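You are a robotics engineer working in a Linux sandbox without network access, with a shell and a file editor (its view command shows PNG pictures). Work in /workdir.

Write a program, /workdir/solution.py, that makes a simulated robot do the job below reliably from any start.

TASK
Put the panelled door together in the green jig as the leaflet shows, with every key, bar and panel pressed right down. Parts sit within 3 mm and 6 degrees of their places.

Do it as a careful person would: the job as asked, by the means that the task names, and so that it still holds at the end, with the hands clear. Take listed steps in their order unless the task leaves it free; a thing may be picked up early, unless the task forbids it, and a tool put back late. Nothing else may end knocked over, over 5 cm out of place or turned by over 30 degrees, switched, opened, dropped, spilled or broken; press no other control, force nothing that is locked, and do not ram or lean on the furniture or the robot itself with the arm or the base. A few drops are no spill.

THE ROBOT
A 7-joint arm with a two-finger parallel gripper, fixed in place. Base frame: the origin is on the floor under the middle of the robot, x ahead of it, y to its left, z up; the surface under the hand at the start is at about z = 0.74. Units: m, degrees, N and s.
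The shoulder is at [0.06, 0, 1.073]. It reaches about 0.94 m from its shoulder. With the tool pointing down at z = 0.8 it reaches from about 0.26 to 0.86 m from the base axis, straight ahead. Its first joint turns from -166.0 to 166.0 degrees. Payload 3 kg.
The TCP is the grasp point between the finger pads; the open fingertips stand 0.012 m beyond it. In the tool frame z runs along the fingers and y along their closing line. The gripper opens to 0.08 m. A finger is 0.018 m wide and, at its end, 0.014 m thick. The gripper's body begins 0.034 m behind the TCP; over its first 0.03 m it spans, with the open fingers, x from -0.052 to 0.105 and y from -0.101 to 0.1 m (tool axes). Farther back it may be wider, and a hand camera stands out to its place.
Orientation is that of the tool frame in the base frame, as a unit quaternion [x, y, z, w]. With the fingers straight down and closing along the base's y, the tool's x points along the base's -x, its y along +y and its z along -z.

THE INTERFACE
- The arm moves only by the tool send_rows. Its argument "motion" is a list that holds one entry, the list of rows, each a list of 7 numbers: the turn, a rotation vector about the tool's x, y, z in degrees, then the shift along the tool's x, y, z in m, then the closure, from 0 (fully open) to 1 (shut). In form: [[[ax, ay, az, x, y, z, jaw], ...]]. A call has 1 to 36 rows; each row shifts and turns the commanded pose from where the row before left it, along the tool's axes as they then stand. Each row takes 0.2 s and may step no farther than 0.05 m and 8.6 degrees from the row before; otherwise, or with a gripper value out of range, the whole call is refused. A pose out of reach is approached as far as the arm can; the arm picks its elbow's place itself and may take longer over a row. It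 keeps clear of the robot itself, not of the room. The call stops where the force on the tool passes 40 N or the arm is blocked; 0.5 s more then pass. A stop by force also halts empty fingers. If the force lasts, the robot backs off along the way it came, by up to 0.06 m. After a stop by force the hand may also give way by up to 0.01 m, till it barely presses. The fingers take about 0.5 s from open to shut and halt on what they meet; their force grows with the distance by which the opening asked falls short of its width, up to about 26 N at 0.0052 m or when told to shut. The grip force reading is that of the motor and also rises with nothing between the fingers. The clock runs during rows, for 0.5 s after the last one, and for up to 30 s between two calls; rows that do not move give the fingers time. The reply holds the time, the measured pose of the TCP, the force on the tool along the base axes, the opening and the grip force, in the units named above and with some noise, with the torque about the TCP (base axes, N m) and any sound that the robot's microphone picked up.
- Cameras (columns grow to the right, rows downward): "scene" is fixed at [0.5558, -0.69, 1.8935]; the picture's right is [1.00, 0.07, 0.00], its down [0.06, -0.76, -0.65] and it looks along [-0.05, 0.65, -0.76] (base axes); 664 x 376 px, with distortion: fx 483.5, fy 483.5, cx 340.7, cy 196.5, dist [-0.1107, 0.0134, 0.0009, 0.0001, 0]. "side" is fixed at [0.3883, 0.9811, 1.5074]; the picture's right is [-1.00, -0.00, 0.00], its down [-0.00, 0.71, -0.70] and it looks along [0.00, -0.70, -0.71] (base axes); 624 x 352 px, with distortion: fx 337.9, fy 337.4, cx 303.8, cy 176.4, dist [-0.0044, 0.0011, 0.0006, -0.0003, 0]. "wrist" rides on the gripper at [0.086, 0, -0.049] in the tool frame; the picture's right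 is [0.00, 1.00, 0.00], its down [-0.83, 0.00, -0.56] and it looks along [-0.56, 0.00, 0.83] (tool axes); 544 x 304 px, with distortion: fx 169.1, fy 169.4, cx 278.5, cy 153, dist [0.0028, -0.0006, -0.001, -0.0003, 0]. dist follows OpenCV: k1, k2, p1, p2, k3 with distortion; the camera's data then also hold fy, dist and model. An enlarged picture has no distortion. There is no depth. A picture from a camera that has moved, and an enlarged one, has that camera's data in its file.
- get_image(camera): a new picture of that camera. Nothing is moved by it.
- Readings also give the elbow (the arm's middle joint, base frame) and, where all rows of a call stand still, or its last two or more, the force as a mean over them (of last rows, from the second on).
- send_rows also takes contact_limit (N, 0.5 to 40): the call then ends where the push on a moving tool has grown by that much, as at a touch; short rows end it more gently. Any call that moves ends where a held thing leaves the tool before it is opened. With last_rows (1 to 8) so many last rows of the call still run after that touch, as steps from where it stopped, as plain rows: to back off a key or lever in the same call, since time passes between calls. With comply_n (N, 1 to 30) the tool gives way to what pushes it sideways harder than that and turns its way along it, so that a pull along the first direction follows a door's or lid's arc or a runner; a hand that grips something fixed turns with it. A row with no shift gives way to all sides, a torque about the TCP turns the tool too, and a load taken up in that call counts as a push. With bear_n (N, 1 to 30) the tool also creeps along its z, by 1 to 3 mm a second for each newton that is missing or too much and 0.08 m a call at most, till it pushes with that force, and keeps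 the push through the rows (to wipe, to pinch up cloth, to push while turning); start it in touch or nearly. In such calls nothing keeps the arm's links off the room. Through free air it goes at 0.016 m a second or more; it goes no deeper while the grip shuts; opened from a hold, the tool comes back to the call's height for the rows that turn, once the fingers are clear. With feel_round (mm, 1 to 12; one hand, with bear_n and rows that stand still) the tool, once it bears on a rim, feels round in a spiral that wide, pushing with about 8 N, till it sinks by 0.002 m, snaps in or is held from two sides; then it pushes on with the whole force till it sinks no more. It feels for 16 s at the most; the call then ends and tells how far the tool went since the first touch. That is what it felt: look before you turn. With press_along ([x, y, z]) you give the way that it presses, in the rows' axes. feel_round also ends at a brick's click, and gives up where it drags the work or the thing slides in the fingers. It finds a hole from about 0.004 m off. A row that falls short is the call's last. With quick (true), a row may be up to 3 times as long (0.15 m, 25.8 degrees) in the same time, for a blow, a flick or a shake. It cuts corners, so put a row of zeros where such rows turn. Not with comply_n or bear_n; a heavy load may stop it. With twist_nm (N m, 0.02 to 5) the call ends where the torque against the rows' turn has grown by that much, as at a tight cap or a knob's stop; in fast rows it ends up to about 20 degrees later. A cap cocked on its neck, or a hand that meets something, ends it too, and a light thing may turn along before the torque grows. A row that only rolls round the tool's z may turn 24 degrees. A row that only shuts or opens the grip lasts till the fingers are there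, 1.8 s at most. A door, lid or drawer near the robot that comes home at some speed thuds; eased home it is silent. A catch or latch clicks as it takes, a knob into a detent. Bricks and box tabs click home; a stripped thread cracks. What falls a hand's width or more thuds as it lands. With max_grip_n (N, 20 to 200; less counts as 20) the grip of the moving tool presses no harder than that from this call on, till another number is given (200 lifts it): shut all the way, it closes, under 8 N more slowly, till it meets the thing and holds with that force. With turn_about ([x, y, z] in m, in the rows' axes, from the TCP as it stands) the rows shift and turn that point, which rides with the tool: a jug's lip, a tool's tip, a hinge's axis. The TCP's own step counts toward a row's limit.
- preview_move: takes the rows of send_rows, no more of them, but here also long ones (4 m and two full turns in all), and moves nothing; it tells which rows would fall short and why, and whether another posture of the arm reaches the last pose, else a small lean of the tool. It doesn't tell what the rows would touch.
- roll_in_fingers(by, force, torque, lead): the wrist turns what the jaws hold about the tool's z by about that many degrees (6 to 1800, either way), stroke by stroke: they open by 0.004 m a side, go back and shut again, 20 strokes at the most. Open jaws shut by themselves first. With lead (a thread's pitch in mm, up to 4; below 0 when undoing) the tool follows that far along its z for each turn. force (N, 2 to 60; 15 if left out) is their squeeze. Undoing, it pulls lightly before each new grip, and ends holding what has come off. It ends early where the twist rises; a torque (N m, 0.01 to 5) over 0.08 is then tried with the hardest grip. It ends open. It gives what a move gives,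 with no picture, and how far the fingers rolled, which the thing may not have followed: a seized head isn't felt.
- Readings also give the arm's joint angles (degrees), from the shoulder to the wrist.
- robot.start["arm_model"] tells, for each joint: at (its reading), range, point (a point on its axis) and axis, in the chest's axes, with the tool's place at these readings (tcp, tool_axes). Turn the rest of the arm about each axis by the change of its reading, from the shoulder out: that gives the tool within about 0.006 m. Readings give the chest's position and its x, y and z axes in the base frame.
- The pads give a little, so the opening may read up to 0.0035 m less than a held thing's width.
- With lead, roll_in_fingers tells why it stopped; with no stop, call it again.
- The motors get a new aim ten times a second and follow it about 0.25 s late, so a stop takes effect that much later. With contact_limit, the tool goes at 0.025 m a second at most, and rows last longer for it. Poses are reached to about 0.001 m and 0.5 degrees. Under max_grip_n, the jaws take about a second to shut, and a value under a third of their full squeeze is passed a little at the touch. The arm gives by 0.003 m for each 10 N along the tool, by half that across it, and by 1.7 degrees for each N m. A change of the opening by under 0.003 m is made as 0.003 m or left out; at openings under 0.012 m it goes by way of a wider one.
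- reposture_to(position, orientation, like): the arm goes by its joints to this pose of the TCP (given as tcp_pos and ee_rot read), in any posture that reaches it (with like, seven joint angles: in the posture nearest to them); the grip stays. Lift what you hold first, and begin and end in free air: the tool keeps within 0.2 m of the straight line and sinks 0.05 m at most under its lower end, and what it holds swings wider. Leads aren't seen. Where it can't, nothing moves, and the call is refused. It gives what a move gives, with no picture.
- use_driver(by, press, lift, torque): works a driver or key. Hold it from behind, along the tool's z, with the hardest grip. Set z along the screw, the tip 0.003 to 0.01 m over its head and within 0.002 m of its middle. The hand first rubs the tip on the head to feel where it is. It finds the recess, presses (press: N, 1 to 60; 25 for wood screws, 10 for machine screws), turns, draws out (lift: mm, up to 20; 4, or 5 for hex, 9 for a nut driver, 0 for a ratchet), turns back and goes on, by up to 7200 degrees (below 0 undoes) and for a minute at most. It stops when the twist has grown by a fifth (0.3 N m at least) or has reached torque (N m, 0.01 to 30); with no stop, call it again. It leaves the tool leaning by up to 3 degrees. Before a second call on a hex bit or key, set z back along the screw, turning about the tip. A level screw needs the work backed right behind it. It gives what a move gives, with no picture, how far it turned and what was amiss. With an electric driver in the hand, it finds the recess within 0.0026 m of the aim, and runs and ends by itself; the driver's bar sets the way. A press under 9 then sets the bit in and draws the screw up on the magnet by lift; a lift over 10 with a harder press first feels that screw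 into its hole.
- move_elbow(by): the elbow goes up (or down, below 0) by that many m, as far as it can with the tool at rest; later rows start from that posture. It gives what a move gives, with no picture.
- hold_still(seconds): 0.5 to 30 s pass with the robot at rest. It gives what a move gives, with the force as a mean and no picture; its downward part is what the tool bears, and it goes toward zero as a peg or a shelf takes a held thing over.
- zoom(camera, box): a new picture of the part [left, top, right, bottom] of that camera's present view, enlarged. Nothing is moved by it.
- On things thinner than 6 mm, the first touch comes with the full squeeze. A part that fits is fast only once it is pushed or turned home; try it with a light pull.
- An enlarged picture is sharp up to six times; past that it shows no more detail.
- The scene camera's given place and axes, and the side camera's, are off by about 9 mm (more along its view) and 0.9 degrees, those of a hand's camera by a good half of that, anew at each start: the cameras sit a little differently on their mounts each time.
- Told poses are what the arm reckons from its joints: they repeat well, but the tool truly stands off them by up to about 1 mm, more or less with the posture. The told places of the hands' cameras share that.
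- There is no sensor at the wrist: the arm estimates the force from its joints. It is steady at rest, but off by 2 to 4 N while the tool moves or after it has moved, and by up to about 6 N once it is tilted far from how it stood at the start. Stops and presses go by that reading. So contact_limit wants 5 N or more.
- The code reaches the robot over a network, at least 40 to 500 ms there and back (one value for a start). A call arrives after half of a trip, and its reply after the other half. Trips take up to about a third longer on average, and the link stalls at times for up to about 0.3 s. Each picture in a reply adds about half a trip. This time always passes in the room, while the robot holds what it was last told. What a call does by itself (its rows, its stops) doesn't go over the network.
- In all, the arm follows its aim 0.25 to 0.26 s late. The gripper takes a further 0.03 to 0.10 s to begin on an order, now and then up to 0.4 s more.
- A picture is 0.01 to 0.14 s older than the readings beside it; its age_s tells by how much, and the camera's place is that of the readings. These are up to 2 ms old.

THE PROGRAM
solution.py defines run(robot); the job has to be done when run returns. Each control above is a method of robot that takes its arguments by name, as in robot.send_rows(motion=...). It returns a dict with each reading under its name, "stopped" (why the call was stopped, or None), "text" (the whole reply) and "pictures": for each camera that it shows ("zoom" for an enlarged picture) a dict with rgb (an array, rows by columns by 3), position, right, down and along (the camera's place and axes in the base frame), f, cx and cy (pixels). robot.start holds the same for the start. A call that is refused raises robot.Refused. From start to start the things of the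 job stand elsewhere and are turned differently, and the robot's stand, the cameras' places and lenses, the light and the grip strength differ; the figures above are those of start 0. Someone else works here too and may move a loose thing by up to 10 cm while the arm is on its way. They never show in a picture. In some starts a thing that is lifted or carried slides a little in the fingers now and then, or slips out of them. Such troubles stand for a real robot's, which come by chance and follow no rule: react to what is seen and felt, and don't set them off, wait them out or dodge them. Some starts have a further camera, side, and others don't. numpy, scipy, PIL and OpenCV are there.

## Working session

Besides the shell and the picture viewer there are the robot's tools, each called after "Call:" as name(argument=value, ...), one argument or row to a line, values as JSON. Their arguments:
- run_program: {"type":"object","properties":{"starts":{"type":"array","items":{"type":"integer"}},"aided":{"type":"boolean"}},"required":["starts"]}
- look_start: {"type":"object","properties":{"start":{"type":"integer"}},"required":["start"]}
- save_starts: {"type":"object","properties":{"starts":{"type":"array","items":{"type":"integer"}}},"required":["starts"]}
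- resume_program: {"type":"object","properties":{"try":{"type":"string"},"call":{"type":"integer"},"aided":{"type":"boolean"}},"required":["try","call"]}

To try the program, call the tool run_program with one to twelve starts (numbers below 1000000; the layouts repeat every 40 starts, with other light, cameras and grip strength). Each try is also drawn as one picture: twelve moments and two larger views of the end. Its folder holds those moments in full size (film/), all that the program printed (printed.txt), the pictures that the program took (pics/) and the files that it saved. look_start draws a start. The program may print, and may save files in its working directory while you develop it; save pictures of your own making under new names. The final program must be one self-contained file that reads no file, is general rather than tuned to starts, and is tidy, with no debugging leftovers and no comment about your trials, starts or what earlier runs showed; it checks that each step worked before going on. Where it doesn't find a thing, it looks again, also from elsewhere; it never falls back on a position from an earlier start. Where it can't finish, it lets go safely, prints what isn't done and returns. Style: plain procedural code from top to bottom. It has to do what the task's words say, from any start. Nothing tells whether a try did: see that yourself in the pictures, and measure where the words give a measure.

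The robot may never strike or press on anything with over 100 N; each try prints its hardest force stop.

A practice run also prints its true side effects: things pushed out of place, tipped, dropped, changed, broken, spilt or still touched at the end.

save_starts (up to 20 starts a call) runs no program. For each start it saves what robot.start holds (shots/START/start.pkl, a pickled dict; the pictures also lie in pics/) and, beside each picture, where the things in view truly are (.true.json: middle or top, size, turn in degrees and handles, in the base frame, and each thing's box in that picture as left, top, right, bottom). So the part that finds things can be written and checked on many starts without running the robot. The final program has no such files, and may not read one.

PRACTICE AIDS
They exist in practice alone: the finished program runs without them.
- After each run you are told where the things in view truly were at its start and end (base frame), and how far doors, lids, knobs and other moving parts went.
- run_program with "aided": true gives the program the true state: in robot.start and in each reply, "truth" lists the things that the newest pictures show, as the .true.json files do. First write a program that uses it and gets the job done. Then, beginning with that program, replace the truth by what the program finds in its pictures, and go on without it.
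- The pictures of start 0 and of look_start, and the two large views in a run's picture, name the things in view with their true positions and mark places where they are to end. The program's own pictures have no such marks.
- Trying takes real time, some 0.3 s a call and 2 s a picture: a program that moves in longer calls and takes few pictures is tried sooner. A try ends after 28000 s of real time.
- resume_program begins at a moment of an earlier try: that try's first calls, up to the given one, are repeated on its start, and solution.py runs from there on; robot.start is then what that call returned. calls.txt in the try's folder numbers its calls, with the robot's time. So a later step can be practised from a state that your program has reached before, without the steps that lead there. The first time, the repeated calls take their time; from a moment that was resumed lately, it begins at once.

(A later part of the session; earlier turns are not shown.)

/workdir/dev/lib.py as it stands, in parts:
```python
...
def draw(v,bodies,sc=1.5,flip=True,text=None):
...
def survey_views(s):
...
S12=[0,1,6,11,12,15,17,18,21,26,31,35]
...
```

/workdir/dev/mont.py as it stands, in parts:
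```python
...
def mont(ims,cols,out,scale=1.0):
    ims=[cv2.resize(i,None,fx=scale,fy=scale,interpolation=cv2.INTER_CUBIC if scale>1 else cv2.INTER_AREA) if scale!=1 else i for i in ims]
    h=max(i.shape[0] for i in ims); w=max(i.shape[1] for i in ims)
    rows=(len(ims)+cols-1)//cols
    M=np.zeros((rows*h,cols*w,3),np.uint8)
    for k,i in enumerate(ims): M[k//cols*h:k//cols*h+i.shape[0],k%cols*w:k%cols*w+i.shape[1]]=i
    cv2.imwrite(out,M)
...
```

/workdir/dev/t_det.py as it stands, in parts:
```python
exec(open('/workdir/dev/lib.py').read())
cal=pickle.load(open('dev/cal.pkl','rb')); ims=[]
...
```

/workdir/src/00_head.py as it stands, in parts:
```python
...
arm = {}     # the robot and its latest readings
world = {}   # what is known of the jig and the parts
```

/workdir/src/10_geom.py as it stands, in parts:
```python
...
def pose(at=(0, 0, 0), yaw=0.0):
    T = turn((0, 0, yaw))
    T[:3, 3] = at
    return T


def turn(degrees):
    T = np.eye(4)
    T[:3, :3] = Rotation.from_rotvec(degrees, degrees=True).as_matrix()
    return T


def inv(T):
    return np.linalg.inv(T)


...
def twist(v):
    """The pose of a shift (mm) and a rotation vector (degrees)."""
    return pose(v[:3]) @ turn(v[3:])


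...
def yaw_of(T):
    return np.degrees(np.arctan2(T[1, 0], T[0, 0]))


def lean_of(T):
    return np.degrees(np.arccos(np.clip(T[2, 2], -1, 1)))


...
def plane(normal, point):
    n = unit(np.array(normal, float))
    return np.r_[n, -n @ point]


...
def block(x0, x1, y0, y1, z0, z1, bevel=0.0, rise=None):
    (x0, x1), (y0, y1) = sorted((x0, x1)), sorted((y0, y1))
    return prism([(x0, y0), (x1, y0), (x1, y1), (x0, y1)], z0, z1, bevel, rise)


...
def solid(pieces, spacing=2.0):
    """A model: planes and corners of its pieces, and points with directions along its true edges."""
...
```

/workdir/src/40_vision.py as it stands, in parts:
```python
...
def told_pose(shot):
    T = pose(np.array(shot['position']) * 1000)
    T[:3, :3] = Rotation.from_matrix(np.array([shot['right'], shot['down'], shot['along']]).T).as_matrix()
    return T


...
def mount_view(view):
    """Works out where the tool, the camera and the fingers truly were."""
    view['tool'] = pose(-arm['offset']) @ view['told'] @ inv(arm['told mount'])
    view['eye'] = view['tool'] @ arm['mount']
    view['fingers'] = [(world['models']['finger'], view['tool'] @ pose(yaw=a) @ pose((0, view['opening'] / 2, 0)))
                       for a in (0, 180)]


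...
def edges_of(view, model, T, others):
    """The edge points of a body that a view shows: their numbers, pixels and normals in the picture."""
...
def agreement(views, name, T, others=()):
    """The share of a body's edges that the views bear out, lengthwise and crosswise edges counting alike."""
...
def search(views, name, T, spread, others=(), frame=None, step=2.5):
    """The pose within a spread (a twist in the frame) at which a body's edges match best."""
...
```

```bash
cd /workdir; export OMP_NUM_THREADS=1; cat >> dev/lib.py <<'E'
def views32():
    P=pickle.load(open('/workdir/runs/008_start32/pics.pkl','rb')); X,B,E=pickle.load(open('/workdir/dev/ba3.pkl','rb'))[:3]
    V=[dict(image=p['rgb'].astype(np.float32),f=p['f'],centre=np.array([p['cx'],p['cy']])-.5,eye=told_pose(p)@twist(e)@X['X'],fingers=[],tag=p['tag']) for p,e in zip(P,E)]
    N={'cross':'cross bar','middle':'middle bar','panel':'oak panel'}
    return V,[(N.get(n,n),T) for n,T in B]
E
cat > /tmp/l.py <<'E'
exec(open('/workdir/dev/lib.py').read())
V,B=views32()
print([(k,v['tag'],int(v['f'])) for k,v in enumerate(V)])
for n,T in B:
    if 'bar' in n: print(n,T[:3,3],[(k,round(agreement([v],n,T),2)) for k,v in enumerate(V) if len(edges_of(v,world['models'][n],T,[])[0])>60])
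E
python /tmp/l.py
```

```text
[(0, 'over', 169), (1, 'jig', 236), (2, 'jig', 236), (3, 'jig', 236), (4, 'jig', 236), (5, 'jig', 236), (6, 'jig', 236), (7, 'jig', 236), (8, 'jigc', 676), (9, 'jigc', 676), (10, 'jigc', 676), (11, 'jigc', 676), (12, 'railz', 844), (13, 'railz', 844), (14, 'railz', 844), (15, 'railz', 844), (16, 'railz', 844), (17, 'railz', 844), (18, 'railz', 844), (19, 'rail', 219), (20, 'railn', 1011), (21, 'rail', 219), (22, 'railn', 1011), (23, 'rail', 219), (24, 'railn', 1011), (25, 'rail', 219), (26, 'railn', 1011), (27, 'stile', 203), (28, 'stilez', 508), (29, 'stile', 203), (30, 'stilez', 508), (31, 'stile', 203), (32, 'stilez', 508), (33, 'key', 1011), (34, 'key', 1011), (35, 'key', 1011), (36, 'key', 1011), (37, 'key', 1011), (38, 'key', 1011), (39, 'bars', 219), (40, 'barsz', 593), (41, 'bars', 219), (42, 'barsz', 593), (43, 'bars', 219), (44, 'barsz', 593), (45, 'bars', 219), (46, 'barsz', 593), (47, 'bars', 219), (48, 'barsz', 593), (49, 'barend', 593), (50, 'barend', 593), (51, 'barend', 593), (52, 'pan', 593), (53, 'pan', 593), (54, 'pan', 593), (55, 'pan', 593)]
cross bar [ 419.68 -349.12  747.8 ] [(0, np.float64(0.62)), (1, np.float64(0.71)), (2, np.float64(0.74)), (4, np.float64(0.49)), (7, np.float64(0.63)), (21, np.float64(0.17)), (39, np.float64(0.73)), (40, np.float64(0.78)), (41, np.float64(0.55)), (42, np.float64(0.7)), (43, np.float64(0.84)), (44, np.float64(0.42)), (45, np.float64(0.78)), (46, np.float64(0.42)), (47, np.float64(0.72)), (48, np.float64(0.71)), (49, np.float64(0.46)), (50, np.float64(0.56)), (51, np.float64(0.73)), (55, np.float64(0.54))]
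cross bar [ 423.34 -388.97  747.66] [(0, np.float64(0.6)), (1, np.float64(0.69)), (4, np.float64(0.49)), (7, np.float64(0.66)), (21, np.float64(0.44)), (39, np.float64(0.64)), (40, np.float64(0.85)), (41, np.float64(0.66)), (42, np.float64(0.67)), (43, np.float64(0.8)), (44, np.float64(0.68)), (45, np.float64(0.64)), (46, np.float64(0.42)), (47, np.float64(0.8)), (48, np.float64(0.72)), (49, np.float64(0.53)), (50, np.float64(0.57)), (51, np.float64(0.73)), (55, np.float64(0.75))]
middle bar [ 435.49 -303.57  748.02] [(0, np.float64(0.81)), (1, np.float64(0.9)), (2, np.float64(0.91)), (4, np.float64(0.68)), (7, np.float64(0.84)), (21, np.float64(0.43)), (39, np.float64(0.85)), (40, np.float64(0.67)), (41, np.float64(0.91)), (42, np.float64(0.77)), (43, np.float64(0.65)), (44, np.float64(0.58)), (45, np.float64(0.71)), (46, np.float64(0.65)), (47, np.float64(0.74)), (48, np.float64(0.67)), (49, np.float64(0.68)), (50, np.float64(0.62)), (51, np.float64(0.75)), (55, np.float64(0.46))]
```

```bash
cd /workdir; export OMP_NUM_THREADS=1; cat > /tmp/l.py <<'E'
exec(open('/workdir/dev/lib.py').read())
V,B=views32(); ims=[]
for k in (44,49,50):
    ims+=[draw(V[k],[],1.45,text=str(k)),draw(V[k],B,1.45)]
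mont(ims,2,'/tmp/a.png')
E
python /tmp/l.py
```

```text
(no output)
```

View /tmp/a.png

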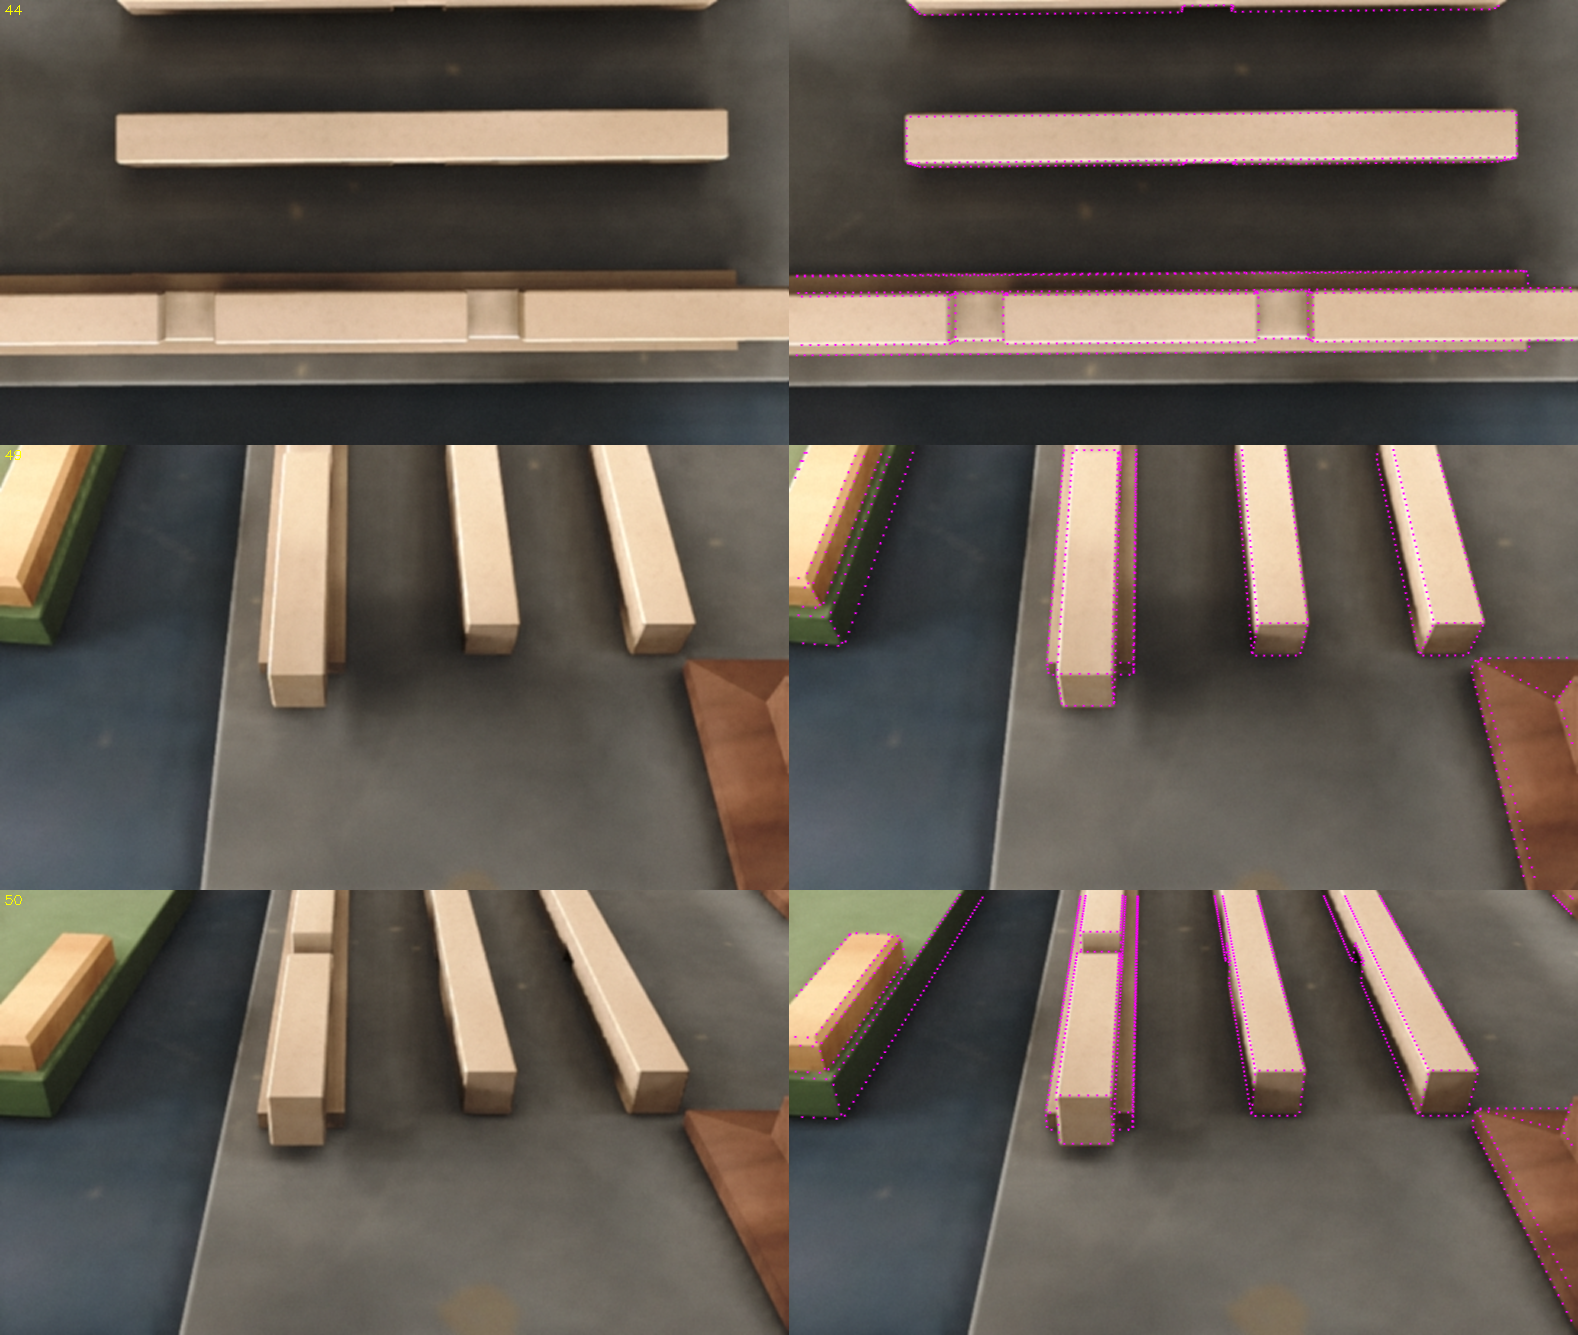

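```bash
cd /workdir; export OMP_NUM_THREADS=1; cat > /tmp/l.py <<'E'
exec(open('/workdir/dev/lib.py').read())
cal=pickle.load(open('dev/cal.pkl','rb')); ims=[]
def leaflet(w,L,lam):
    s,c=np.sin(np.radians(lam)),np.cos(np.radians(lam))
    return solid([np.vstack([block(-w/2,w/2,-9,400,0,400),plane((0,-c,s),(0,0,0)),plane((0,c,-s),(0,0.3,0)),plane((0,s,c),(0,L*s,L*c))])],8.0)
for w,L,lam in [(430,310,35),(420,297,35),(420,297,32),(420,297,38),(425,300,35)]:
  m=leaflet(w,L,lam) if 0 else None
def lf(w,L,lam):
    s,c=np.sin(np.radians(lam)),np.cos(np.radians(lam))
    m=solid([block(-w/2,w/2,0,L,-4.1,0)],6.0); k=np.abs(m['points'][:,2])<1e-3; m['points']=m['points'][k]; m['ways']=m['ways'][k]; return m
for w,L in ((420,297),(425,300),(430,304)):
  world['models']['leaflet']=lf(w,L,35); res=[]
  for s in S12:
    V=survey_views(s); J,a=cal[s]; arm.update(a)
    for v in V[1:]: mount_view(v)
    F=J@pose((0,215,-13)); T=F@turn((55,0,0)); t=time.time()
    T=search(V[1:2],'leaflet',T,(110,60,0,0,0,14),frame=F,step=3)
    T,ag=fit(V[1:],'leaflet',T,(9,9,2,5,.2,3),frame=F,reaches=(8,6,4,3))
    q=inv(J)@T; res.append(np.r_[q[:3,3],yaw_of(q),lean_of(q),ag,time.time()-t])
    if w==425 and s<12: ims+=[draw(V[k],[('leaflet',T)],1) for k in (1,4,8)]
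  print(w,np.array(res) if w==425 else np.mean(res,0))
mont(ims[:6],3,'/tmp/a.png')
E
python /tmp/l.py
```

```text
420 [ -2.35 198.96 -11.11  -2.88  57.81   0.71   0.08]
425 [[ 48.15 205.31 -12.09  -0.9   60.25   0.81   0.08]
 [-84.13 203.08 -10.07  -8.89  54.31   0.62   0.08]
 [-63.34 201.5  -11.31  -7.75  57.16   0.75   0.09]
 [-72.32 177.97 -10.37  -0.84  59.57   0.89   0.07]
 [ 80.13 170.75 -11.15  -0.12  60.01   0.86   0.08]
 [ 47.99 212.56 -11.75  -2.79  58.98   0.55   0.08]
 [-17.06 203.32 -12.07  -0.74  61.69   0.72   0.08]
 [ 88.1  186.88  -9.15  -5.62  56.84   0.62   0.08]
 [-66.38 207.69 -11.17  10.22  59.6    0.8    0.09]
 [-82.69 212.26 -11.69 -11.27  57.94   0.76   0.07]
 [ 86.33 194.28 -12.53  -5.14  60.11   0.92   0.08]
 [  6.81 214.23 -11.04  -2.12  55.03   0.33   0.07]]
430 [ -1.87 199.42 -11.39  -3.03  55.7    0.62   0.08]
```

```bash
cd /workdir; export OMP_NUM_THREADS=1; sed -i 's/for w,L in ((420,297),(425,300),(430,304)):/for w,L in ((420,297),(425,300),(425,290),(423,310),(423,300)):/; s/lf(w,L,35); res/lf(w,L,30); res/; s/turn((55,0,0))/turn((60,0,0))/; s/if w==425 else/if (w,L)==(423,300) else/' /tmp/l.py; python /tmp/l.py
```

```text
420 [ -1.79 198.88 -10.91  -2.96  60.31   0.79   0.08]
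425 [ -2.56 199.34 -11.33  -3.08  60.59   0.75   0.08]
425 [ -2.64 199.35 -11.33  -3.07  60.51   0.75   0.08]
423 [ -2.22 199.16 -11.14  -3.07  60.67   0.8    0.08]
423 [[ 47.2  205.09 -11.8   -1.06  61.33   0.91   0.08]
 [-82.59 203.74 -11.02  -8.85  59.71   0.79   0.08]
 [-63.87 201.3  -10.97  -7.93  60.85   0.92   0.09]
 [-71.54 177.69 -10.02  -0.74  60.03   0.94   0.08]
 [ 79.07 170.32 -10.5   -0.29  60.48   0.91   0.08]
 [ 47.62 212.57 -11.74  -2.83  61.13   0.53   0.08]
 [-15.69 203.2  -11.88  -0.68  62.66   0.84   0.08]
 [ 87.85 187.94 -10.06  -5.81  59.36   0.77   0.08]
 [-65.71 207.65 -10.83  10.63  60.76   0.83   0.08]
 [-82.56 212.12 -11.62 -11.7   60.87   0.92   0.08]
 [ 85.49 194.14 -12.25  -5.41  60.89   0.91   0.08]
 [  8.24 214.19 -11.04  -2.12  60.45   0.39   0.07]]
```

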